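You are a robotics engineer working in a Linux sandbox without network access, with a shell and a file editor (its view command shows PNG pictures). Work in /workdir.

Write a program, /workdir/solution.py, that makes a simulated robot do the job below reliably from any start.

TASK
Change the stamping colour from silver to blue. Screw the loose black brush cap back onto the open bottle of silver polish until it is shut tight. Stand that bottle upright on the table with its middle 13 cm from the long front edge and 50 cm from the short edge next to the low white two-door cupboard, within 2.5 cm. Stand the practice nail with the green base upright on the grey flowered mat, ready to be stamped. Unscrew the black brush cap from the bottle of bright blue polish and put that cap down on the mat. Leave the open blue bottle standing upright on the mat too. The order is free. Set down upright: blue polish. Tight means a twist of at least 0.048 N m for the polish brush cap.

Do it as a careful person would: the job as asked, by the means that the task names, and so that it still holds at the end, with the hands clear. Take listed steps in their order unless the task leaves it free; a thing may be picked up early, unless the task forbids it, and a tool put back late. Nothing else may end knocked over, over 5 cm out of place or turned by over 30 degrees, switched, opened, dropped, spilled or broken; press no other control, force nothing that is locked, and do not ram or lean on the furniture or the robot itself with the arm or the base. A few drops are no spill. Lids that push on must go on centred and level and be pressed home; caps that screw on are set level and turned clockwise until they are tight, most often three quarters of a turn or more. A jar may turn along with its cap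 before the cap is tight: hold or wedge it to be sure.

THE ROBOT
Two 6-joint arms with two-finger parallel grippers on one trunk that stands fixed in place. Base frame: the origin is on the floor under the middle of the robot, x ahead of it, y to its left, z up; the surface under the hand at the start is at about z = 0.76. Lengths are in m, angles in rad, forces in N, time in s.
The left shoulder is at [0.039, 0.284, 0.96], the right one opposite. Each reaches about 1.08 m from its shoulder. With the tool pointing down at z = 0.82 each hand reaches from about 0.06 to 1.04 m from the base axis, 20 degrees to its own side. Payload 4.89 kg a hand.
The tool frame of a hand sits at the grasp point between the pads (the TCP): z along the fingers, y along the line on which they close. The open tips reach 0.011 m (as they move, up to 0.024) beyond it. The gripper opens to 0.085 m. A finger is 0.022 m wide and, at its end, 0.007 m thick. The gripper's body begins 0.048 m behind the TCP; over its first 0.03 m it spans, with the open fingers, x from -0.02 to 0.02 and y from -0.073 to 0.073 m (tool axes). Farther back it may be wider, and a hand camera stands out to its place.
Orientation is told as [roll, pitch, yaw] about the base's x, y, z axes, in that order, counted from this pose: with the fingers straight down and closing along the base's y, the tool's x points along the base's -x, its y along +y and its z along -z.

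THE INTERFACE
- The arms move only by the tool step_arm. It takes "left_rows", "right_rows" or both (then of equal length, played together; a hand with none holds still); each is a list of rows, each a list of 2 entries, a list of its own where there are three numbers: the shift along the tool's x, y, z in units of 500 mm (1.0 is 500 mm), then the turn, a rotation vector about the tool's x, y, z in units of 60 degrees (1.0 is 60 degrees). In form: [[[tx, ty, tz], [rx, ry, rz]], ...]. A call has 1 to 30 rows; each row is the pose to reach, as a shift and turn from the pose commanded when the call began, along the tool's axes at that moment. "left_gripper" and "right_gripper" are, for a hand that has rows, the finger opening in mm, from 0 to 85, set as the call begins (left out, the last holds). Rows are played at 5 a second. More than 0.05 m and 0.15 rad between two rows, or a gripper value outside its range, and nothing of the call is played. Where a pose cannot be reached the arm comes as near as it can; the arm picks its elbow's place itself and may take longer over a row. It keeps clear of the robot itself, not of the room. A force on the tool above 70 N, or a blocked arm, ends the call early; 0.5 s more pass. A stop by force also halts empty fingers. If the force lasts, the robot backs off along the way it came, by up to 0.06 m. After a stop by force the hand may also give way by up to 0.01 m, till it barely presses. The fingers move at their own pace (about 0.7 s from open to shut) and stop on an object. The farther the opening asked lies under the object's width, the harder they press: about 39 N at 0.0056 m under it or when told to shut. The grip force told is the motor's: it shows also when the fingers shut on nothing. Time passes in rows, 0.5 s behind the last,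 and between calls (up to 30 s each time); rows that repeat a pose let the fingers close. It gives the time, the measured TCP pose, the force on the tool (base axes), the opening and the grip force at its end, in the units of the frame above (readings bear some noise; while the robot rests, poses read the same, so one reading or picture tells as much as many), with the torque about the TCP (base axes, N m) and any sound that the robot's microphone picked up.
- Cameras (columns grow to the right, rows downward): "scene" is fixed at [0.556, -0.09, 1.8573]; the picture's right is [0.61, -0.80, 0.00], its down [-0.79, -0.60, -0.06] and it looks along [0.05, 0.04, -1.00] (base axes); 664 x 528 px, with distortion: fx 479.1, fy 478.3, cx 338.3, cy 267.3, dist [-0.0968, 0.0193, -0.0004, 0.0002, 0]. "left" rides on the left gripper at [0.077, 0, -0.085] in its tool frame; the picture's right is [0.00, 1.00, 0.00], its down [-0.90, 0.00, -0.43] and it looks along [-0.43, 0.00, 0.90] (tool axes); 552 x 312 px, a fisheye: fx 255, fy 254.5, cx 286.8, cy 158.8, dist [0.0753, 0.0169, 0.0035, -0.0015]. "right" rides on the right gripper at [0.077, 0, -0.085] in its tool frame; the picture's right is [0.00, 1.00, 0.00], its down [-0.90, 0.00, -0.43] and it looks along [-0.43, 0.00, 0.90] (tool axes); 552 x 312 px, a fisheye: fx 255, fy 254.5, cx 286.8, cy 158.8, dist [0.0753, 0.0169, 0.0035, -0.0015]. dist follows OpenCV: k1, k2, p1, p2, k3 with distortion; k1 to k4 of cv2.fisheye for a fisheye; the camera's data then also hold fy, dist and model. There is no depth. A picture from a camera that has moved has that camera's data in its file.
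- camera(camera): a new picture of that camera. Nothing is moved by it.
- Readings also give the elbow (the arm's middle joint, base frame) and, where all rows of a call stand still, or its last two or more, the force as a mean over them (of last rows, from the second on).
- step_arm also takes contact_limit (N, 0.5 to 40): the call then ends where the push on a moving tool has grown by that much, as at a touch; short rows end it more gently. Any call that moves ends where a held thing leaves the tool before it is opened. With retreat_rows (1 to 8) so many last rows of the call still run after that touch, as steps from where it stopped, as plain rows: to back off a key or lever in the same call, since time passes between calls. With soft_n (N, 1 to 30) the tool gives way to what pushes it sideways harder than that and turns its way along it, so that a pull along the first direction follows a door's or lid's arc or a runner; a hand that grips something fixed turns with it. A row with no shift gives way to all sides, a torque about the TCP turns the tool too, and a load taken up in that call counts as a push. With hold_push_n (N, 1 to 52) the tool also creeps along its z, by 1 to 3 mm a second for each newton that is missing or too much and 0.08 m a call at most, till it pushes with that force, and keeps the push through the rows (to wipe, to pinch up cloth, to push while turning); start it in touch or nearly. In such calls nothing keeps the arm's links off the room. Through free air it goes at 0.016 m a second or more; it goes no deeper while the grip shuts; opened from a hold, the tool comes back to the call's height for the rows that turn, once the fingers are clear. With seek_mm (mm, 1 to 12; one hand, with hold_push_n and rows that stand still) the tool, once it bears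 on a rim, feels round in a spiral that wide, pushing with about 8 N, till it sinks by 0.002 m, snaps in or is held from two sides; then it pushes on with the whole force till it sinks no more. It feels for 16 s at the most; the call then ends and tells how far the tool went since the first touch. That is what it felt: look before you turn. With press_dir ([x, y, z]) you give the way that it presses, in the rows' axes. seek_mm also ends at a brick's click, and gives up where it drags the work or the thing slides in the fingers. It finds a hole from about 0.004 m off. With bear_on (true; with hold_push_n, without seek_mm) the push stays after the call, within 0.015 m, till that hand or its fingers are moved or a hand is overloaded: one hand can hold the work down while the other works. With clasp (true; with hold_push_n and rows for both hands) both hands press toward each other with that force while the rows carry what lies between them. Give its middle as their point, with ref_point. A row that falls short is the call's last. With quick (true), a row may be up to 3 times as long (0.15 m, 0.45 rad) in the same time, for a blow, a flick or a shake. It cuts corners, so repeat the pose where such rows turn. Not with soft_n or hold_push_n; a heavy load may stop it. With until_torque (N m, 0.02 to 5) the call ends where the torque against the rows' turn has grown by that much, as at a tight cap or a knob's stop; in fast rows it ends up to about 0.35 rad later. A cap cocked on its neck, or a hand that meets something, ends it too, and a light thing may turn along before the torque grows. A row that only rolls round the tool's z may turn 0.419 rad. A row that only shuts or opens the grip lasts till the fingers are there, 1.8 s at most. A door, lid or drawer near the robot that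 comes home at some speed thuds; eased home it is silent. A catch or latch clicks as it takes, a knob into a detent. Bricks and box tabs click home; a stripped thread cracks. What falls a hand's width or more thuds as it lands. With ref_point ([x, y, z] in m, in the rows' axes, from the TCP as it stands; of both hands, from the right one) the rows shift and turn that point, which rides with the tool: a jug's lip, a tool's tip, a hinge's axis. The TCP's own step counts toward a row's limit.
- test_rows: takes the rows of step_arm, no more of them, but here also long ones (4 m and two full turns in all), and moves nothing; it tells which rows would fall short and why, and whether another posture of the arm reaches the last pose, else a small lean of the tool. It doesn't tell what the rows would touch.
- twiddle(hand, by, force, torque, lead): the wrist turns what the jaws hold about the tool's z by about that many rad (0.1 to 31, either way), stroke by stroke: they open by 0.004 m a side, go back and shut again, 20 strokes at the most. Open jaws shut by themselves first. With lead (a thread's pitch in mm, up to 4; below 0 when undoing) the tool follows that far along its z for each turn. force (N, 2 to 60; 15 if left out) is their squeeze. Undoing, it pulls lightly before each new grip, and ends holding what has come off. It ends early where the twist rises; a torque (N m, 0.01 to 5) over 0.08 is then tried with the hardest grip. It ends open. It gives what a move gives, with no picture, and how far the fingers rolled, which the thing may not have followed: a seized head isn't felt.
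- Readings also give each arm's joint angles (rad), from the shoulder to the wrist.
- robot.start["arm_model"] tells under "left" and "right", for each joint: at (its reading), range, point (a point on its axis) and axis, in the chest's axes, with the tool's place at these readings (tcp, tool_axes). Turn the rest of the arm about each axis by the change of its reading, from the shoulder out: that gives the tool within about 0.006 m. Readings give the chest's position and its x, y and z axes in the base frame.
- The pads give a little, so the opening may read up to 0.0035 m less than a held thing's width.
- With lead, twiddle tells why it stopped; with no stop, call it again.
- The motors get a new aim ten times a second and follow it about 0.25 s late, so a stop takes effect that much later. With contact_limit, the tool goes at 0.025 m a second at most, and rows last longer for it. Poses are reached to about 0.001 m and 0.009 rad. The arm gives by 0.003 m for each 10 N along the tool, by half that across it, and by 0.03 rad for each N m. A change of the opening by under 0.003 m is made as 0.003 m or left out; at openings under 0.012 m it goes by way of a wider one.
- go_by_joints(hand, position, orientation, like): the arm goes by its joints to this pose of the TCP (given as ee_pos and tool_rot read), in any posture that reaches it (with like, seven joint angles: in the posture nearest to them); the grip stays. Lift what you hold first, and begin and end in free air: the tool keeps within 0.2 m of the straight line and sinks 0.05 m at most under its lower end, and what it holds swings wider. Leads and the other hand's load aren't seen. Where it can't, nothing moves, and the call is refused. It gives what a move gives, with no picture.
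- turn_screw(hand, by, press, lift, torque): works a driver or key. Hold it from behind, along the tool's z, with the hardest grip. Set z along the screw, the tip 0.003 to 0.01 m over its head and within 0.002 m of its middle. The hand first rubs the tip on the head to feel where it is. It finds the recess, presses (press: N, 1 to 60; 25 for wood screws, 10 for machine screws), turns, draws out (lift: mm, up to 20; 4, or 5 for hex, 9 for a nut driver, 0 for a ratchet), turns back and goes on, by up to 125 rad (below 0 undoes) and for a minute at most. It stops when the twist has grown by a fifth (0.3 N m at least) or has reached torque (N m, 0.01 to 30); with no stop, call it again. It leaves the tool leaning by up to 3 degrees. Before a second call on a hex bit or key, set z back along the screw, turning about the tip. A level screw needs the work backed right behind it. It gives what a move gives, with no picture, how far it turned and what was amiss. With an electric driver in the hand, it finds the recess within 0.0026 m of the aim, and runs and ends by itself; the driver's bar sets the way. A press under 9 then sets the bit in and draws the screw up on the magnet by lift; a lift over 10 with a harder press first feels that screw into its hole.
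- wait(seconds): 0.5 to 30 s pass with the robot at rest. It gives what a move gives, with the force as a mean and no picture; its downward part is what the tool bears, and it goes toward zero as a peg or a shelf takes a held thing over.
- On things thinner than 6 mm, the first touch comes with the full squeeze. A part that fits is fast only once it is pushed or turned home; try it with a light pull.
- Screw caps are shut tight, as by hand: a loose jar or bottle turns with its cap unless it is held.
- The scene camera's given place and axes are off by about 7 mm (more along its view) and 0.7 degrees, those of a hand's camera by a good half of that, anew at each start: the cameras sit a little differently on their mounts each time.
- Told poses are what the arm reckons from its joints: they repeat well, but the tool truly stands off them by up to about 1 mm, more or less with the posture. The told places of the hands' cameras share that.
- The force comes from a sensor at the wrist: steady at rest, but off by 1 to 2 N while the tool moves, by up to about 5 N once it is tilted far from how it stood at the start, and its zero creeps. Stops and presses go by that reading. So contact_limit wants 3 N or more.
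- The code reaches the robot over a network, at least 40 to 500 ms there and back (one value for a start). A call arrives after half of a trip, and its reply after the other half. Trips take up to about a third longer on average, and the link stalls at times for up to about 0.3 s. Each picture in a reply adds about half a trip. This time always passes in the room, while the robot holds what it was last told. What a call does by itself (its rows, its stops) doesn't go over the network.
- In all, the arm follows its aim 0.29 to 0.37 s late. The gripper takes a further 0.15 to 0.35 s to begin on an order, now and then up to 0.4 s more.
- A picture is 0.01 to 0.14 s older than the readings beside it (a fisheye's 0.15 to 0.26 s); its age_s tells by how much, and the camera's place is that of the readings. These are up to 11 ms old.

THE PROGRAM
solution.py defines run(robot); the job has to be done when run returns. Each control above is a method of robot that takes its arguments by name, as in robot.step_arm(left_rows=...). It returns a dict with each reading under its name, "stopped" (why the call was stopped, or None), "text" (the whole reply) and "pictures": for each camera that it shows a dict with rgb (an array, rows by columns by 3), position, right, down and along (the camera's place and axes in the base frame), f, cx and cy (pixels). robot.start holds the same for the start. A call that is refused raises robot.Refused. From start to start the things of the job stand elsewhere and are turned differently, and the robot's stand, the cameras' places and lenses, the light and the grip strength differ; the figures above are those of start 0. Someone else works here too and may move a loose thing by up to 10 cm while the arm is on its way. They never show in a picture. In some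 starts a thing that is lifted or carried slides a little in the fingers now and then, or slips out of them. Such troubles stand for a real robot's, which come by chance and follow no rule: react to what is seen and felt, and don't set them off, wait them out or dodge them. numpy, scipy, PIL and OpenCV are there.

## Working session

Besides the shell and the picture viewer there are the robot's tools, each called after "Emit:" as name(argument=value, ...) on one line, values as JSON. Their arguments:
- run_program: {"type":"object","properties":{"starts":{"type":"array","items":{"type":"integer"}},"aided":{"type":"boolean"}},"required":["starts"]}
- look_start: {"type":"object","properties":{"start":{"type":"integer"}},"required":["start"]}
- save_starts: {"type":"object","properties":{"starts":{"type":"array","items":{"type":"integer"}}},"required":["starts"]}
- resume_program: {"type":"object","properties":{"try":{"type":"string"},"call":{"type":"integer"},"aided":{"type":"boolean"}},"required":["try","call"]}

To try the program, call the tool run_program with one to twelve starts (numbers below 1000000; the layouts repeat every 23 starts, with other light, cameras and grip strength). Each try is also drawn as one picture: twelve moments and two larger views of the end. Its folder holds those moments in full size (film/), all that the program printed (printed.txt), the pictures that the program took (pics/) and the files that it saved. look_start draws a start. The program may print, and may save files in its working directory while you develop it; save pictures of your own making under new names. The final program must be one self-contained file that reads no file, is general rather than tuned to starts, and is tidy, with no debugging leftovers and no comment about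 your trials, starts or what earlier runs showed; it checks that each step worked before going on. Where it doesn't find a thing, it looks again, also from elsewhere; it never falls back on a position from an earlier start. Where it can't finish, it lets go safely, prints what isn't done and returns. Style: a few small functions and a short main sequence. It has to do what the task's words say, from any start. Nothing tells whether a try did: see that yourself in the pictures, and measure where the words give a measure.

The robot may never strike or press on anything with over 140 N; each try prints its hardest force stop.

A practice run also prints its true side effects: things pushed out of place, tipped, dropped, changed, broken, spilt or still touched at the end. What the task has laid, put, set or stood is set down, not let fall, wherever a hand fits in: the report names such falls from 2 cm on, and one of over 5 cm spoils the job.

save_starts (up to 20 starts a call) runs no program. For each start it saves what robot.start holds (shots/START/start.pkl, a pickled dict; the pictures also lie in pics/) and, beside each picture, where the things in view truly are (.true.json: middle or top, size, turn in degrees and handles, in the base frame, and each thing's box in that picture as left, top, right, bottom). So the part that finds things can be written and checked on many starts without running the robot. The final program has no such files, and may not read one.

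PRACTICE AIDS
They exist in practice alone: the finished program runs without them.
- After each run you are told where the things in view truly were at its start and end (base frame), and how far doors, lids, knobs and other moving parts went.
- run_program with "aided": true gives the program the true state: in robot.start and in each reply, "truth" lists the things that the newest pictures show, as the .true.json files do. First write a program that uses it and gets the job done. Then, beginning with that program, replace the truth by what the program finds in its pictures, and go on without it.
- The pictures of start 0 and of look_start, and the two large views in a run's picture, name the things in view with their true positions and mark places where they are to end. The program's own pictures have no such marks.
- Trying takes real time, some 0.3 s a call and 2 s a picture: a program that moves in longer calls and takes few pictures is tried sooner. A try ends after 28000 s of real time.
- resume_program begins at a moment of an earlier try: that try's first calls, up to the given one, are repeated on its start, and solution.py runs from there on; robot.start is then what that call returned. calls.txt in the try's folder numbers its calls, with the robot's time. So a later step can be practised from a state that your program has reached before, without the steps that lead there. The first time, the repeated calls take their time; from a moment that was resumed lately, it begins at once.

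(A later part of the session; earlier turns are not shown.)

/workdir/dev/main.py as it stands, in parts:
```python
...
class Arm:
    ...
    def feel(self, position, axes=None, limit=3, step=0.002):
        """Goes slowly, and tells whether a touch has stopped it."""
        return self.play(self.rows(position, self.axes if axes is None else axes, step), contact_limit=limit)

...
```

```bash
cd /workdir; cp dev/main.py solution.py; awk -F'[][]' '$2>=100' runs/029_start112/log.txt | grep -v "OPENING" | sed 's/  */ /g; s/contact_limit/cl/' | cut -c1-140; for r in 029_start127 029_start9; do echo == $r; grep -E "TOUCH|>> unscrew|PRINT" runs/$r/log.txt | awk -F'[][]' '$2>=92' | sed 's/  */ /g' | cut -c1-70; done
```

```text
[100] play right None (cl) [ 0.5964 -0.0276 0.8385] yaw -28 F [ 1.1 -1.3 2.8] Tz -0.040 w 15.6/20 
[101] play right None (cl) [ 0.603 -0.0268 0.8351] yaw -28 F [ 1.7 -1. 2.2] Tz 0.030 w 15.6/21 
[102] play right 36 {} [ 0.6029 -0.0269 0.8352] yaw -28 F [ 1.4 -0.9 2.3] Tz 0.030 w 36.1/0 
[104] TRUE ('polish', [0.581, -0.02, 0.808], 21)
[105] refine (v37 v38) CAP_OUTLINE+p -> (-0.164 [ 0.5802 -0.0196 0.8169 0. 0. -1. ])
[105] refine (v37 v38) CAP_OUTLINE+p -> (0.379 [ 0.5856 -0.0162 0.8214 -0.3147 -0.1817 -0.9317])
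[105] refine (v37 v38) CAP_OUTLINE -> (0.341 [ 0.5856 -0.0162 0.8233 -0.3147 -0.1817 -0.9317])
[105] cap_on_neck -> [ 0.5856 -0.0162 0.8233 -0.3147 -0.1817 -0.9317]
[105] PRINT cocked? 0 [ 0.5856 -0.0162 0.8233 -0.3147 -0.1817 -0.9317] False
[105] >> take_cap_off right silver bottle
[108] refine (v39 v40) CAP_OUTLINE+p -> (-0.090 [ 0.5786 -0.0186 0.8162 0. 0. -1. ])
[108] refine (v39 v40) CAP_OUTLINE+p -> (0.428 [ 0.5854 -0.0164 0.8213 -0.3147 -0.1817 -0.9317])
[108] refine (v39 v40) CAP_OUTLINE -> (0.344 [ 0.5854 -0.0164 0.8226 -0.3147 -0.1817 -0.9317])
[108] cap_on_neck -> [ 0.5854 -0.0164 0.8226 -0.3147 -0.1817 -0.9317]
[108] >> pull_cap right silver bottle
[111] refine (v41 v42) CAP_OUTLINE+p -> (-0.192 [ 0.5795 -0.0193 0.816 0. 0. -1. ])
[111] refine (v41 v42) CAP_OUTLINE+p -> (0.436 [ 0.5854 -0.0166 0.8211 -0.351 -0.094 -0.9317])
[111] refine (v41 v42) CAP_OUTLINE -> (0.361 [ 0.5854 -0.0166 0.8216 -0.351 -0.094 -0.9317])
[111] cap_on_neck -> [ 0.5854 -0.0166 0.8216 -0.351 -0.094 -0.9317]
[113] play right None (cl) [ 0.6009 -0.0299 0.8314] yaw -28 F [ 2. -0.4 2. ] Tz 0.120 w 44.0/0 
[114] play right 10.500 {} [ 0.601 -0.0301 0.8316] yaw -28 F [ 2. -1.1 2.5] Tz 0.080 w 16.1/19 
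[115] play right None (cl) [ 0.5926 -0.0257 0.8381] yaw -28 F [ 1.2 -2.2 1.1] Tz 0.010 w 16.1/20 
[116] play right None (cl) [ 0.5928 -0.025 0.879 ] yaw -28 F [-0.2 -0.3 1.1] Tz -0.030 w 16.1/20 
[118] TRUE ('polish', [0.578, -0.017, 0.85], 10)
[118] refine (v43) RIM+BRUSH -> (0.725 [ 0.5808 -0.0184 0.8648 -0.1659 0.0883 -0.9822])
[121] TRUE ('polish', [0.578, -0.018, 0.851], 1)
[121] refine (v45) RIM+BRUSH -> (0.733 [ 0.5786 -0.0178 0.8658 0.0043 -0.0053 -1. ])
[124] TRUE ('polish', [0.579, -0.017, 0.85], 1)
[124] refine (v47) RIM+BRUSH -> (0.743 [ 0.5793 -0.0174 0.8647 0.0009 0.0024 -1. ])
[127] TRUE ('polish', [0.581, -0.016, 0.85], 1)
[127] refine (v49) RIM+BRUSH -> (0.724 [ 0.5811 -0.0161 0.8648 -0.001 0.0035 -1. ])
[128] aim_brush -> [ 0.5811 -0.0161 0.8648]
[129] play right None (cl) [ 0.5929 -0.0226 0.867 ] yaw -28 F [ 0.5 -0.1 3.5] Tz 0.080 w 16.1/20 TOUCH
[130] play right None (cl) [ 0.6044 -0.0143 0.864 ] yaw -28 F [ 0.7 -0.4 4.3] Tz 0.120 w 16.1/20 
[131] play right 36 {} [ 0.6044 -0.0143 0.864 ] yaw -28 F [1.2 0.1 1.3] Tz 0.100 w 36.3/0 
[133] TRUE ('polish', [0.615, -0.036, 0.768], 90)
[134] refine (v51 v52) CAP_OUTLINE+p -> (-0.192 [ 0.5773 -0.0181 0.8097 0. 0. -1. ])
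[134] refine (v51 v52) CAP_OUTLINE+p -> (-0.087 [ 0.5835 -0.0198 0.82 -0.351 0.094 -0.9317])
[134] cap_on_neck -> None
[134] PRINT ended: no cap is seen on the bottle
[134] mounts [-0.0022 -0.0003 0.0028 -0.0064 0.0025 -0.0046] [ 0.0035 0.0042 0.0018 0.0038 -0.0079 0.0011]
== 029_start127
[98] PRINT cocked? 0 [ 0.5754 -0.017 0.8205 -0.3147 -0.1817 -0.9317] F
[124] PRINT cocked? 1 [ 0.5752 -0.0145 0.8182 -0.3147 -0.1817 -0.9317]
[148] play right None (contact_limit) [ 0.5814 -0.0235 0.862 ] yaw -28
[149] play right None (contact_limit) [ 0.5823 -0.0162 0.8634] yaw -28
[153] PRINT cocked? 2 [ 0.5695 -0.0132 0.8181 -0.094 -0.351 -0.9317] F
[176] PRINT cocked? 3 [ 0.5647 -0.0124 0.8189 0.1817 -0.3147 -0.9317] 
[202] PRINT cocked? 4 [ 0.562 -0.0171 0.818 0.351 -0.094 -0.9317] Fals
[225] PRINT cocked? 5 [ 0.5678 -0.0263 0.8189 0.094 0.351 -0.9317] Fal
[248] PRINT cocked? 6 [ 0.568 -0.0268 0.8184 0.094 0.351 -0.9317] Fals
[258] play right None (contact_limit) [ 0.586 -0.0278 0.8319] yaw -28 
[261] >> unscrew right silver bottle
[268] play right None (contact_limit) [ 0.5692 -0.018 0.8368] yaw 115 
[298] PRINT cocked? 7 [ 0.5754 -0.023 0.8194 -0.2569 0.2569 -0.9317] F
== 029_start9
[106] PRINT cocked? 0 [ 0.6227 -0.0167 0.8194 -0.3147 -0.1817 -0.9317]
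[129] PRINT cocked? 1 [ 0.6158 -0.0134 0.8191 -0.094 -0.351 -0.9317] F
[158] PRINT cocked? 2 [ 0.6158 -0.0132 0.8196 -0.094 -0.351 -0.9317] F
[184] PRINT cocked? 3 [ 0.6114 -0.0146 0.8187 0.2569 -0.2569 -0.9317] 
[207] PRINT cocked? 4 [ 0.6088 -0.0193 0.8184 0.3633 -0. -0.9317] Fals
[236] PRINT cocked? 5 [ 0.6084 -0.0191 0.8193 0.3633 -0. -0.9317] Fals
[265] PRINT cocked? 6 [ 0.6154 -0.0251 0.8201 0.094 0.351 -0.9317] Fal
[288] PRINT cocked? 7 [ 0.6207 -0.0244 0.8205 -0.1817 0.3147 -0.9317] 
```

```bash
cd /workdir; cmp dev/main.py solution.py && echo same; wc -l solution.py; cat solution.py
```

```text
same
1058 solution.py
"""Changes the stamping colour from silver to blue.

The hand cameras survey the table and are calibrated on the mat's pattern. Things are found
by matching their outlines. One hand holds a bottle from the side while the other works on
its cap. Every step checks its result and is taken up again when it has not worked.
"""
import warnings
from collections import namedtuple
from contextlib import suppress
from dataclasses import dataclass

import cv2
import numpy as np
from numpy.linalg import norm
from scipy.optimize import least_squares
from scipy.spatial.transform import Rotation

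UP = np.array([0.0, 0.0, 1.0])
TABLE = 0.76
MAT = TABLE + 0.001
CLEAR = TABLE + 0.12            # from this height on a hand passes over the things of the job
FROM_FRONT, FROM_SIDE = 0.13, 0.50
FINGER_ROW = 190                # the fingers reach into a hand's picture below this row

MOUTH = 0.047                   # heights over a bottle's foot: its mouth, and the cap's middle
CAP_SEATED, CAP_SHUT = 0.0555, 0.0515
BRUSH_TIP = 0.043               # from the cap's middle
CAP_LYING = TABLE + 0.0095
CAP_IN_HAND = np.array([-0.002, 0.0, 0.0215])
CAP_COCKED = 0.39               # the slope of a cap whose brush leans against the neck
CAP_SLANT = 60                  # degrees between the fingers and a cap gripped from the side
TIGHT = 0.09                    # N m

SEEN, LIKELY, HINTED = 0.39, 0.3, 0.15      # outline scores
STILL = [[0, 0, 0], [0, 0, 0]]  # a row without motion

Grip = namedtuple('Grip', 'wide shut least most')       # openings asked and widths felt, in mm
BOTTLE_GRIP = Grip(52, 20, 23.5, 31)
NAIL_GRIP = Grip(40, 7, 8.5, 25)
CAP_GRIP = Grip(30, 10.5, 13, 18)


class Setback(Exception):
    """A step has not worked and has to be taken up again."""


# ---------------------------------------------------------------------------- geometry

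def rot(vector):
    return Rotation.from_rotvec(vector).as_matrix()


def unit(vector):
    return vector / (norm(vector, axis=-1, keepdims=True) + 1e-12)


def heading(degrees):
    angle = np.radians(degrees)
    return np.stack([np.cos(angle), np.sin(angle), 0 * angle], -1)


def azimuth(vector):
    return np.degrees(np.arctan2(vector[1], vector[0]))


def at_height(point, z):
    return np.array([point[0], point[1], z])


def apart(a, b):
    return norm(a[..., :2] - b[..., :2], axis=-1)


def tool(yaw, tilt=0, roll=0):
    """Tool axes. A tilt below zero swings the fingers from straight down toward the yaw."""
    yaw, tilt, roll = np.radians([yaw, tilt, roll])
    return rot(yaw * UP) @ np.diag([-1, 1, -1]) @ rot([0, tilt, 0]) @ rot(-roll * UP)


def yaw_of(axes):
    return azimuth(np.cross(axes[:, 1], UP))


def plane(low, high, z, step):
    x, y = np.meshgrid(*(np.arange(low[i], high[i], step) for i in (0, 1)), indexing='ij')
    return np.dstack([x, y, np.full_like(x, z)])


# ---------------------------------------------------------------------------- pictures

def disc(size):
    return cv2.getStructuringElement(cv2.MORPH_ELLIPSE, (size, size))


def blur(image, sigma):
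    """Gaussian blur that leaves out unseen (NaN) pixels."""
    seen = np.isfinite(image)
    total = cv2.GaussianBlur(np.where(seen, image, 0), (0, 0), sigma)
    return np.where(seen, total / cv2.GaussianBlur(np.float32(seen), (0, 0), sigma), np.nan)


class View:
    """A hand's picture, as cues that do not depend on exposure and colour cast."""

    def __init__(self, arm, picture, rows):
        self.arm, self.lens = arm, picture
        self.axes = np.array([picture[key] for key in ('right', 'down', 'along')]).T
        log = np.log(cv2.GaussianBlur(np.float32(picture['rgb']), (0, 0), 0.7) + 12)
        light = log.mean(2)
        tint = log - light[..., None]
        table = np.ptp(tint, axis=2) < 0.2
        table &= light >= np.percentile(light[table], 70)
        red, green, blue = np.moveaxis(tint - np.median(tint[table], axis=0), 2, 0)
        dark = np.median(light[table]) - light
        cues = {'dark': dark, 'black': cv2.morphologyEx(dark, cv2.MORPH_CLOSE, disc(7)),
                'blue': blue - np.maximum(red, green), 'green': green - np.maximum(red, blue),
                'cool': blue - red}
        self.cues = {name: cue[:rows] for name, cue in cues.items()}

    def place(self, mount=None):
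        """The camera's position and axes, corrected for how it sits on its mount."""
        mount = self.arm.mount if mount is None else mount
        return self.lens['position'] + self.axes @ mount[:3], self.axes @ rot(mount[3:])

    def pixels(self, points):
        position, axes = self.place()
        x, y, z = np.moveaxis(np.float32(points - position) @ np.float32(axes), -1, 0)
        radius = np.hypot(x, y) + 1e-9
        angle = np.arctan2(radius, z)
        scale = angle / radius * np.polyval(np.float32([*self.lens['dist'][::-1], 1]), angle ** 2)
        return (np.float32(self.lens['cx'] + self.lens['f'] * x * scale),
                np.float32(self.lens['cy'] + self.lens['fy'] * y * scale))

    def sample(self, cue, points):
        """The cue at a 2-D array of points in the room; NaN where they are out of sight."""
        return cv2.remap(self.cues[cue], *self.pixels(points), cv2.INTER_LINEAR, borderValue=np.nan)


def mosaic(views, cue, grid):
    return np.nanmedian([view.sample(cue, grid) for view in views], axis=0)


def shared_points(views, grid):
    """Points of the mat's pattern seen in two views, as rays in each camera's own axes."""
    def pattern(view):
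        dark = view.sample('dark', grid)
        detail = blur(dark, 1.2) - blur(dark, 6)
        detail = np.nan_to_num(detail / np.sqrt(blur(detail ** 2, 10) + 0.001))
        seen = cv2.erode(np.uint8(np.isfinite(dark)), np.ones((31, 31)), borderValue=0)
        return view, np.uint8(np.clip(128 + 50 * detail, 0, 255)), seen

    def rays(view, pixels):
        position, axes = view.place()
        points = grid[0, 0] + (grid[1, 1] - grid[0, 0]) * np.c_[pixels[:, 0, ::-1], np.zeros(len(pixels))]
        return view, (points - position) @ axes

    patterns = [pattern(view) for view in views]
    for index, (view, image, seen) in enumerate(patterns):
        for other, other_image, other_seen in patterns[:index]:
            here = cv2.goodFeaturesToTrack(image, 60, 0.1, 14, mask=seen & other_seen, blockSize=9)
            if here is None:
                continue
            there, found, error = cv2.calcOpticalFlowPyrLK(image, other_image, here, None,
                                                           winSize=(25, 25), maxLevel=2)
            good = (found[:, 0] > 0) & (error[:, 0] < 16)
            if good.sum() >= 8:
                yield rays(view, here[good]), rays(other, there[good])


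def calibrate(views, arms, mat):
    """Sets the cameras' mounts so that all views agree on where the mat's pattern lies."""
    pairs = list(shared_points(views, plane(mat.min(0), mat.max(0), MAT, 0.001)))
    if len(pairs) < 6:
        raise Setback("too little of the mat's pattern is seen")
    usual = np.tile([0.003] * 3 + [0.006] * 3, 2)

    def on_mat(view, rays, mounts):
        position, axes = view.place(mounts.reshape(2, 6)[arms.index(view.arm)])
        rays = rays @ axes.T
        return position[:2] + rays[:, :2] * (MAT - position[2]) / rays[:, 2:]

    def misfit(mounts):
        gaps = [(on_mat(*a, mounts) - on_mat(*b, mounts)).ravel() / 0.0005 for a, b in pairs]
        return np.concatenate(gaps + [mounts / usual])

    mounts = np.zeros(12)
    for loss in ('soft_l1', 'cauchy'):
        mounts = least_squares(misfit, mounts, x_scale=usual, loss=loss).x
    arms[0].mount, arms[1].mount = mounts.reshape(2, 6)


# ---------------------------------------------------------------------------- the table

def find_mat(views):
    """The four corners of the mat, whose grey is cooler and darker than the table's."""
    grid = plane((0.4, -0.7), (1.25, 0.7), MAT, 0.003)
    matness = blur(mosaic(views, 'cool', grid) + 0.05 * mosaic(views, 'dark', grid), 1.5)
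    boxes = []
    for level in np.arange(0.01, 0.1, 0.01):
        mask = np.uint8(matness > level)
        cv2.drawContours(mask, cv2.findContours(mask, cv2.RETR_EXTERNAL, cv2.CHAIN_APPROX_SIMPLE)[0], -1, 1, -1)
        mask = cv2.morphologyEx(mask, cv2.MORPH_OPEN, disc(21))
        for patch in cv2.findContours(mask, cv2.RETR_EXTERNAL, cv2.CHAIN_APPROX_SIMPLE)[0]:
            box, area = cv2.boxPoints(cv2.minAreaRect(patch)), cv2.contourArea(patch)
            if 0.08 < area * 0.003 ** 2 < 0.16 and area > 0.9 * cv2.contourArea(box):
                boxes.append(box)
    if not boxes:
        raise Setback('the mat is not seen')
    return grid[0, 0, :2] + 0.003 * boxes[len(boxes) // 2][:, ::-1]


def find_corner(views, mat):
    """The table's front corner by the cupboard, and the directions inward and along the front.

    The edges are where the grey top gives way to the wooden floor.
    """
    def floor(points):
        return np.nanmin([view.sample('cool', points) for view in views], axis=0) < -0.22

    grid = plane((0.25, mat[:, 1].min()), (mat[:, 0].min(), mat[:, 1].max() + 0.1), TABLE, 0.002)
    wood = cv2.morphologyEx(np.uint8(floor(grid)), cv2.MORPH_OPEN, np.ones((7, 35)))
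    front = grid[len(grid) - 1 - wood[::-1].argmax(0), np.arange(grid.shape[1])]
    steps = front[100:] - front[:-100]
    slope = np.median(steps[:, 0] / steps[:, 1])
    inward, along = unit(np.array([[1, -slope, 0], [slope, 1, 0]]))
    depth = np.median(front @ inward)
    strip = plane((depth + 0.01, front[-1] @ along), (depth + 0.04, 1.1), TABLE, 0.002) @ [inward, along, UP]
    beyond = cv2.erode(np.uint8(floor(strip).mean(0) > 0.6), np.ones(9), anchor=(0, 0)).ravel()
    if np.median(abs(front @ inward - depth)) > 0.004 or not beyond.any():
        raise Setback("the table's edges are not seen")
    return strip[0, beyond.argmax()] - 0.01 * inward, inward, along


def find_clutter(views, grid, mat):
    """Marks what stands on the table, hiding the ground from most views, and what lies flat on the mat."""
    details = []
    for view in views:
        dark = view.sample('dark', grid)
        seen = cv2.erode(np.uint8(np.isfinite(dark)), disc(9))
        details.append(np.where(seen, blur(dark, 1.5) - blur(dark, 6), np.nan))
    ground = np.nanmedian(details, axis=0)
    hidden = [blur(abs(detail - ground), 3) / (blur(abs(ground), 4) + 0.03) for detail in details]

    def behind(view, image, height):
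        eye = view.place()[0]
        points = grid + (grid - eye) * height / (eye[2] - TABLE - height)
        cells = np.float32((points - grid[0, 0]) / (grid[1, 0, 0] - grid[0, 0, 0]))
        return cv2.remap(image, cells[..., 1], cells[..., 0], cv2.INTER_LINEAR, borderValue=np.nan)

    standing = np.any([np.nanmedian([behind(*pair, height) for pair in zip(views, hidden)], axis=0) > 0.45
                       for height in (0.025, 0.04)], axis=0)
    black = mosaic(views, 'black', grid)
    on_mat = depth_inside(mat, grid) > 0.012
    flat = np.uint8(on_mat & (black < 0.6 * np.nanmedian(black[on_mat])))
    return (cv2.morphologyEx(np.uint8(standing), cv2.MORPH_OPEN, disc(4))
            | cv2.morphologyEx(flat, cv2.MORPH_OPEN, disc(13)))


def depth_inside(corners, points):
    """How far the points lie inside a rectangle."""
    middles = (corners + np.roll(corners, 1, axis=0)) / 2
    inward = unit(corners.mean(0) - middles)
    return ((points[..., None, :2] - middles) * inward).sum(-1).min(-1)


# ---------------------------------------------------------------------------- outlines
# A pose is a point and a direction: six numbers. A shape is a list of the parts of a round
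# thing. A part has marks at which a cue falls off toward the outside within a margin, or
# exceeds a level, by its contrast or more. A mark is (height, radius, outward along, outward
# across, angle from the camera's side). A part with a veto must not be there. An edge that
# counts either way may be lighter or darker than the ground behind it.

Part = namedtuple('Part', 'cue contrast marks margin level veto either_way', defaults=(0, None, False, False))


def ring(height, radius, angles=range(0, 360, 30), end=0):
    return [(height, radius, 0.8 * end, 1 - 0.2 * abs(end), np.radians(a)) for a in angles]


def sides(heights, radius):
    return [mark for height in heights for mark in ring(height, radius, (-90, 90))]


GLASS = Part('dark', 0.02, ring(0.028, 0.0143, range(90, 271, 15)) + ring(MOUTH, 0.006, range(90, 271, 45)),
             margin=0.0005, either_way=True)
SILVER = Part('cool', 0.02, ring(0.029, 0.0135, range(0, 360, 24)), margin=0.0012)
BLUE = Part('blue', 0.18, ring(0.028, 0.0125, range(-130, 131, 20)), margin=0.001)
BLUE_ARCS = [Part('blue', 0.18, ring(0.028, 0.0125, range(start, start + 81, 20)), margin=0.001)
             for start in (-130, -40, 50)]
COLOURED = Part('cool', 0.05, ring(0.028, 0.012, range(-90, 91, 30)), level=0.13, veto=True)
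OPENING = Part('dark', 0.05, ring(MOUTH, 0.0035))
BLACK_NECK = Part('dark', 0.2, ring(MOUTH, 0.006), level=1.0, veto=True)
CAP_ON_TOP = Part('black', 0.3, sides((0.05, 0.056, 0.062), 0.008) + ring(0.067, 0.0078, range(120, 241, 30), 1))
CAP_OUTLINE = Part('black', 0.2, sides(np.linspace(-0.013, 0.013, 5), 0.008)
                   + ring(-0.016, 0.0075, range(0, 360, 45), -1) + ring(0.016, 0.0075, range(0, 360, 45), 1))
CAP_ENDS = [Part('black', 0.2, [(0.019 * end, 0.004, end, 0, angle) for angle in (-1.6, 1.6)], margin=0.006)
            for end in (-1, 1)]
CAP_SIDES = [Part('dark', 0.05, [(height, 0.008, 0, 1, angle) for height in np.linspace(-0.013, 0.013, 7)],
                  either_way=True) for angle in (-1.57, 1.57)]
CAP_BLACK = Part('black', 0.08, sides((-0.012, -0.004, 0.004, 0.012), 0.006), level=0.75)
CAP_TINTED = Part('cool', 0.08, sides((-0.012, -0.004, 0.004, 0.012), 0.004), level=0.3, veto=True)
RIM = Part('black', 0.3, ring(0.016, 0.0078, range(-60, 61, 20), 1) + sides((0.014, 0.015), 0.008))
BRUSH = Part('dark', 0.1, sides(np.linspace(0.022, 0.032, 6), 0.002)
             + [(height, 0.0015, 0, 2, angle) for height in (0.035, 0.038, 0.041) for angle in (-1.6, 1.6)])

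SILVER_OPEN = [GLASS, OPENING, COLOURED, BLACK_NECK]
SILVER_SHUT = [SILVER, CAP_ON_TOP, COLOURED]
BLUE_OPEN = [*BLUE_ARCS, CAP_ON_TOP._replace(veto=True)]
BLUE_SHUT = [BLUE, CAP_ON_TOP]
NAIL = [Part('green', 0.1, ring(0.0025, 0.011, range(-126, 127, 18)))]
CAP = [CAP_OUTLINE, *CAP_ENDS, *CAP_SIDES, CAP_BLACK, CAP_TINTED]


def match_in(view, shape, poses, slack):
    """How well one view shows each part at each pose, and the share of it that is in sight."""
    origin, axis = np.float32(poses[:, None, :3]), np.float32(unit(poses[:, None, 3:]))
    sight = np.float32(view.place()[0] - origin)
    side = unit(np.cross(axis, sight))
    front = np.cross(side, axis)
    gap = np.maximum(slack, 1.5 * norm(sight, axis=2, keepdims=True) / view.lens['f'])
    scores, seen = [], []
    for part in shape:
        height, radius, along, across, angle = np.float32(part.marks).T[..., None]
< truncated lines 327-744 >
...elf.mat_spot(arm, thing, leftward, reach) if thing.spot is None else thing.spot)
        thing.spot = at_height(thing.place, MAT)

    def lift_cap(self, arm, yaw, tilt=CAP_SLANT - 90):
        """Lifts the lying cap if it is in reach, and keeps it low until it is over the mat's front."""
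        axes = tool(yaw, tilt)
        position = self.cap.place - axes @ CAP_IN_HAND
        if not all(self.use(arm).reaches(point, axes) for point in (at_height(position, CLEAR), position)):
            return False
        self.take(arm, self.cap, position, axes)
        arm.go(arm.position + 0.04 * UP, step=0.015)
        nearer = max(self.cap.place[0] - self.mat[:, 0].min(), 0) * -self.inward
        way = np.linspace(self.cap.place, self.cap.place + nearer)
        if min(apart(way, bottle.place).min() for bottle in (self.silver, self.blue)) > 0.05:
            arm.go(arm.position + nearer, step=0.025)
        return True

    def pick_cap(self, arm):
        """Picks up the lying cap with its brush pointing away from the wrist, turning it if need be."""
        for _ in range(4):
            self.locate(self.cap)
            brush = azimuth(self.cap.pose[3:])
            if abs(brush) < 110 and self.lift_cap(arm, brush):
                return
            self.turn_cap(brush)
        raise Setback('the cap does not come to lie the right way round')

    def turn_cap(self, brush):
        """Lays the cap down nearer, with its brush pointing away from the robot."""
        backward = abs(brush) > 90
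        yaw = brush + 180 * backward
        wrist = self.cap.place - 0.12 * heading(yaw)
        for tilt in (CAP_SLANT - 90, -43):
            for arm in sorted(self.arms, key=lambda arm: apart(wrist, arm.base)):
                if self.lift_cap(arm, yaw, tilt):
                    self.lay_cap(arm, -130 * arm.side if backward else 0, on_mat=False, backward=backward)
                    return
        raise Setback('the cap lies out of reach')

    def lay_cap(self, arm, yaw, on_mat, backward=False):
        """Lays the held cap down flat on a free place."""
        axes, brush = tool(yaw, CAP_SLANT - 90), heading(yaw + 180 * backward)
        needs = [(0, 0.045), (0.03 * brush, 0.025), (-0.12 * heading(yaw), 0.05)]
        if on_mat:
            spot = self.mat_spot(arm, self.cap, -0.06, 1.0, needs)
        else:
            near = np.array([self.mat[:, 0].min(), self.mat[:, 1].mean()])
            nearest = self.corner[0] + 0.1
            spots = plane((nearest, -0.3), (max(nearest + 0.02, min(near[0] - 0.05, 0.7)), 0.3), TABLE, 0.01)
            spot = self.roomiest(spots.reshape(-1, 3), near, self.cap, needs + [(-0.12 * brush, 0.05)])
        position = at_height(spot, CAP_LYING) - axes @ CAP_IN_HAND
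        arm.travel(position + 0.03 * UP, axes)
        self.set_down(arm, position, axes)

    # ------------------------------------------------------------------------ two hands at a bottle

    def bring(self, bottle, holder):
        """Stands the bottle where it can be worked on, and tells whether a cap is on it."""
        views = self.stand(bottle, lambda: self.work_spot(bottle, holder), yaw=-20 * holder.side)
        return cap_on_neck(views, bottle.place) is not None

    def hold(self, bottle, holder):
        """Grips the bottle from the side, low down, and leaves it standing."""
        arm, axes = self.other(holder), tool(70 * holder.side, 68)
        arm.travel(at_height(bottle.place, CLEAR + 0.01) + 0.1 * heading(28 * arm.side), self.side_grip(arm))
        position = bottle.place + 0.019 * UP - 0.012 * axes[:, 2]
        holder.travel(position + 0.06 * heading(70 * holder.side) + 0.01 * UP, axes, 60)
        self.holder = holder
        self.confirm(holder, bottle)
        if holder.feel(position, axes, limit=5, step=0.005):
            raise Setback('the holding hand met something')
        holder.shut(bottle.grip)
        bottle.pose[:3] += axes[:, 1] * (axes[:, 1] @ (holder.position - bottle.place))

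    def release_cap(self, arm, opening):
        """Opens the working hand, and stands the bottle down again if a pull has drawn it up."""
        arm.open(opening)
        position, axes = self.holder.taken_at
        if self.holder.position[2] > position[2] + 0.001:
            self.holder.go(position, axes)

    def let_go(self):
        holder, self.holder = self.holder, None
        if holder:
            holder.open(50)
            holder.go(holder.position + 0.07 * heading(70 * holder.side) + 0.015 * UP)
            holder.park()

    def side_grip(self, arm):
        return tool(28 * arm.side, CAP_SLANT)

    def look_at_neck(self, arm, bottle):
        """Takes the working hand aside and gives the pose of the cap on the held bottle."""
        axes = self.side_grip(arm)
        position = bottle.place + (CAP_SEATED + 0.01) * UP - axes @ CAP_IN_HAND - 0.05 * axes[:, 2]
        if arm.axes[2, 2] < -0.9:
            arm.travel(position, axes, height=TABLE + 0.14)
        else:
            arm.go(position, axes)
        cap = cap_on_neck([self.holder.look(rows=None), arm.look(rows=None)], bottle.place)
        if cap is None:
            raise Setback('no cap is seen on the bottle')
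        return cap

    def find_mouth(self, bottle, views):
        """The held bottle's mouth: each camera tells where it lies across its line of sight."""
        mouth = bottle.place.copy()
        for view in views:
            across = unit(view.axes[:, 0] * [1, 1, 0])
            score, pose = refine([view], [OPENING], np.r_[mouth, UP], [0.0015 * across, 0.002 * UP])
            if score > LIKELY:
                mouth[:2] = pose[:2]
        return mouth

    def aim_brush(self, arm, bottle):
        """Holds the cap upright with its brush over the mouth; gives the cap's middle."""
        above, axes = (MOUTH + 0.015 + BRUSH_TIP) * UP, self.side_grip(arm)
        middle, axis, mouth = CAP_IN_HAND, axes.T @ -UP, bottle.place
        for _ in range(4):
            arm.go(mouth + above - axes @ middle, axes)
            view, axes = self.holder.look(rows=None), arm.axes
            ahead = np.cross(UP, axes[:, 1])
            cap = find_brush(view, np.r_[arm.position + axes @ middle, axes @ axis], ahead)
            middle, axis = axes.T @ (cap[:3] - arm.position), axes.T @ cap[3:]
            mouth = self.find_mouth(bottle, [arm.look(rows=None), view])
            if apart(mouth, cap[:3] + BRUSH_TIP * cap[3:]) < 0.0008 and abs(cap[3:] @ ahead) < 0.04:
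                break
            axes = rot(np.cross(cap[3:], -UP)) @ axes
        return cap[:3]

    def insert_cap(self, arm, bottle):
        """Lowers the brush into the bottle, seats the cap on the neck and lets go of it."""
        for nudge in (0, 0, 0.001, -0.001, 0.002, -0.002):
            middle = self.aim_brush(arm, bottle)
            start, axes = arm.position + nudge * arm.axes[:, 1], arm.axes
            seated = start + (TABLE + CAP_SEATED - middle[2]) * UP
            if nudge:
                arm.go(start, axes)
            arm.feel(seated, axes, step=0.0015)
            for _ in range(3):
                if arm.position[2] > seated[2] + 0.012:
                    break
                arm.play([STILL] * 3, hold_push_n=8, seek_mm=3, press_dir=list(axes.T @ -UP))
                if arm.position[2] < seated[2] + 0.003:
                    arm.open(36)
                    return
                arm.go(seated + 0.009 * UP, axes)
                arm.feel(seated, axes, step=0.001)
            arm.go(start, axes, step=0.01)
        raise Setback('the cap does not go onto the neck')

    def pull_cap(self, arm, bottle):
        """Grips the cap on the held bottle from the side and rights it; tells whether it lifts off."""
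        cap, upright = self.look_at_neck(arm, bottle), self.side_grip(arm)
        across = upright[:, 1]
        lean = across * (across @ np.cross(-UP, cap[3:]))
        axes, righted = rot(0.6 * lean) @ upright, rot(-0.4 * lean) @ upright
        position = cap[:3] - across * (across @ (cap[:3] - bottle.place)) - axes @ CAP_IN_HAND
        arm.go(position - 0.04 * axes[:, 2], axes, 44)
        arm.feel(position, axes, limit=5, step=0.004)
        arm.shut(CAP_GRIP)
        arm.held, self.cap.pose = self.cap, np.r_[at_height(bottle.place, CAP_LYING), heading(0)]
        if any(arm.feel(bottle.place + height * UP - righted @ CAP_IN_HAND, righted, limit=8, step=0.003)
               for height in (CAP_SEATED + 0.009, MOUTH + 0.015 + BRUSH_TIP)):
            arm.go(position, axes)
            self.release_cap(arm, 36)
        self.cap.loose = arm.held is self.cap
        return self.cap.loose

    def take_cap_off(self, arm, bottle):
        """Lifts a cocked cap off as it is; unscrews one that sits level or holds against a pull."""
        if not sits_level(self.look_at_neck(arm, bottle)) and self.pull_cap(arm, bottle):
            return
        for _ in range(3):
            self.unscrew(arm, bottle)
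            if self.pull_cap(arm, bottle):
                return
        raise Setback('the cap does not come off')

    def stroke(self, arm, bottle, way, **options):
        """Grips the cap from above and gives it a quarter turn, anticlockwise for way = 1."""
        position = bottle.place + 0.076 * UP
        axes = tool(70 * self.holder.side - 45 * way)
        if apart(arm.position, position) > 0.01:
            arm.travel(position + 0.03 * UP, axes, 26, height=TABLE + 0.14)
            if arm.feel(position, axes, limit=4, step=0.004):
                raise Setback('the fingers met the cap from above')
        else:
            arm.go(position, axes)
        arm.shut(CAP_GRIP)
        rows = [[[0, 0, -way * 0.0007 * part / 0.5], [0, 0, -way * 1.5 * part]] for part in np.arange(1, 13) / 12]
        return arm.play(rows, **options)

    def screw_on(self, arm, bottle):
        """Turns the cap clockwise until it resists in two strokes running."""
        resisted = 0
        for _ in range(16):
            resisted = resisted + 1 if self.stroke(arm, bottle, -1, until_torque=TIGHT) else 0
            arm.open(24)
            if resisted == 2:
                return
        raise Setback('the cap does not get tight')

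    def unscrew(self, arm, bottle):
        """Turns the cap anticlockwise until it gives to a light pull."""
        for _ in range(16):
            self.stroke(arm, bottle, 1)
            position = arm.position
            fast = arm.feel(position + 0.004 * UP, limit=3.5, step=0.001)
            arm.go(position)
            self.release_cap(arm, 24)
            if not fast:
                return
        raise Setback('the cap does not come loose')

    # ------------------------------------------------------------------------ the steps

    def shut_silver(self):
        arm, bottle = self.right, self.silver
        capped = self.bring(bottle, self.left)
        if not capped:
            self.pick_cap(arm)
        self.hold(bottle, self.left)
        bottle.shapes = [SILVER_OPEN, SILVER_SHUT]
        if capped and not sits_level(self.look_at_neck(arm, bottle)):
            self.take_cap_off(arm, bottle)
        if arm.held:
            self.insert_cap(arm, bottle)
        if not sits_level(self.look_at_neck(arm, bottle)):
            raise Setback('the cap does not sit level')
        self.screw_on(arm, bottle)
        if self.look_at_neck(arm, bottle)[2] > TABLE + CAP_SHUT + 0.002:
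            self.unscrew(arm, bottle)
            raise Setback('the cap has jammed before it was down')
        self.let_go()
        bottle.shapes, self.cap.loose = [SILVER_SHUT], False

    def place_silver(self):
        self.stand(self.silver, lambda: self.corner + FROM_FRONT * self.inward - FROM_SIDE * self.along)

    def open_blue(self):
        arm, bottle = self.left, self.blue
        if self.bring(bottle, self.right):
            self.hold(bottle, self.right)
            bottle.shapes = [BLUE_SHUT, BLUE_OPEN]
            self.take_cap_off(arm, bottle)
            self.let_go()
            self.lay_cap(arm, -20, on_mat=True)
        elif BLUE_OPEN not in bottle.shapes:
            raise Setback('no cap is seen on the blue bottle')
        bottle.shapes = [BLUE_OPEN]

    def cap_on_mat(self):
        self.locate(self.cap)
        return depth_inside(self.mat, self.cap.place) > 0.025

    def place_cap(self):
        if not self.cap_on_mat():
            self.pick_cap(self.left)
            self.lay_cap(self.left, -20, on_mat=True)
            if not self.cap_on_mat():
                raise Setback('the cap has rolled off the mat')

    def place_blue(self):
        self.stand_on_mat(self.blue, self.right, leftward=-0.13, reach=0.88)

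    def place_nail(self):
        self.stand_on_mat(self.nail, self.left, leftward=0.02, reach=0.97)

    def make_safe(self):
        """Takes the hands away and sets down whatever is held."""
        for arm in self.arms:
            with suppress(Setback):
                if arm is not self.holder:
                    if not arm.held and arm.read('width') < 0.032:
                        arm.open(40)
                    arm.rise(TABLE + 0.14)
        with suppress(Setback):
            self.let_go()
        for arm in self.arms:
            with suppress(Setback):
                if arm.held is self.cap:
                    self.lay_cap(arm, 0, on_mat=False)
                elif arm.held:
                    position, axes = arm.taken_at
                    arm.travel(position + 0.03 * UP, axes)
                    self.set_down(arm, position, axes)

    def attempt(self, step, tries=6):
        for _ in range(tries):
            try:
                step()
                return True
            except Setback as setback:
                print(f'{step.__name__}: {setback}')
                self.make_safe()
        return False


def run(robot):
    warnings.simplefilter('ignore', RuntimeWarning)
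    job = Job(robot)
    plan = [(job.shut_silver, job.survey, 'screwing the cap onto the silver bottle'),
            (job.place_silver, job.shut_silver, 'standing the silver bottle in its place'),
            (job.open_blue, job.survey, 'unscrewing the blue cap'),
            (job.place_cap, job.open_blue, 'laying the blue cap on the mat'),
            (job.place_blue, job.open_blue, 'standing the blue bottle on the mat'),
            (job.place_nail, job.survey, 'standing the green nail on the mat')]
    done = {job.survey: job.attempt(job.survey, tries=2)}
    for step, needed, _ in plan:
        done[step] = done[needed] and job.attempt(step)
    for step in (job.place_silver, job.place_cap, job.place_blue, job.place_nail):
        done[step] = done[step] and job.attempt(step)       # looks again; acts only on what has moved
    for arm in job.arms:
        with suppress(Setback):
            arm.park()
    undone = [words for step, _, words in plan if not done[step]]
    print('Not done: ' + '; '.join(undone) if undone else 'Done.')
```

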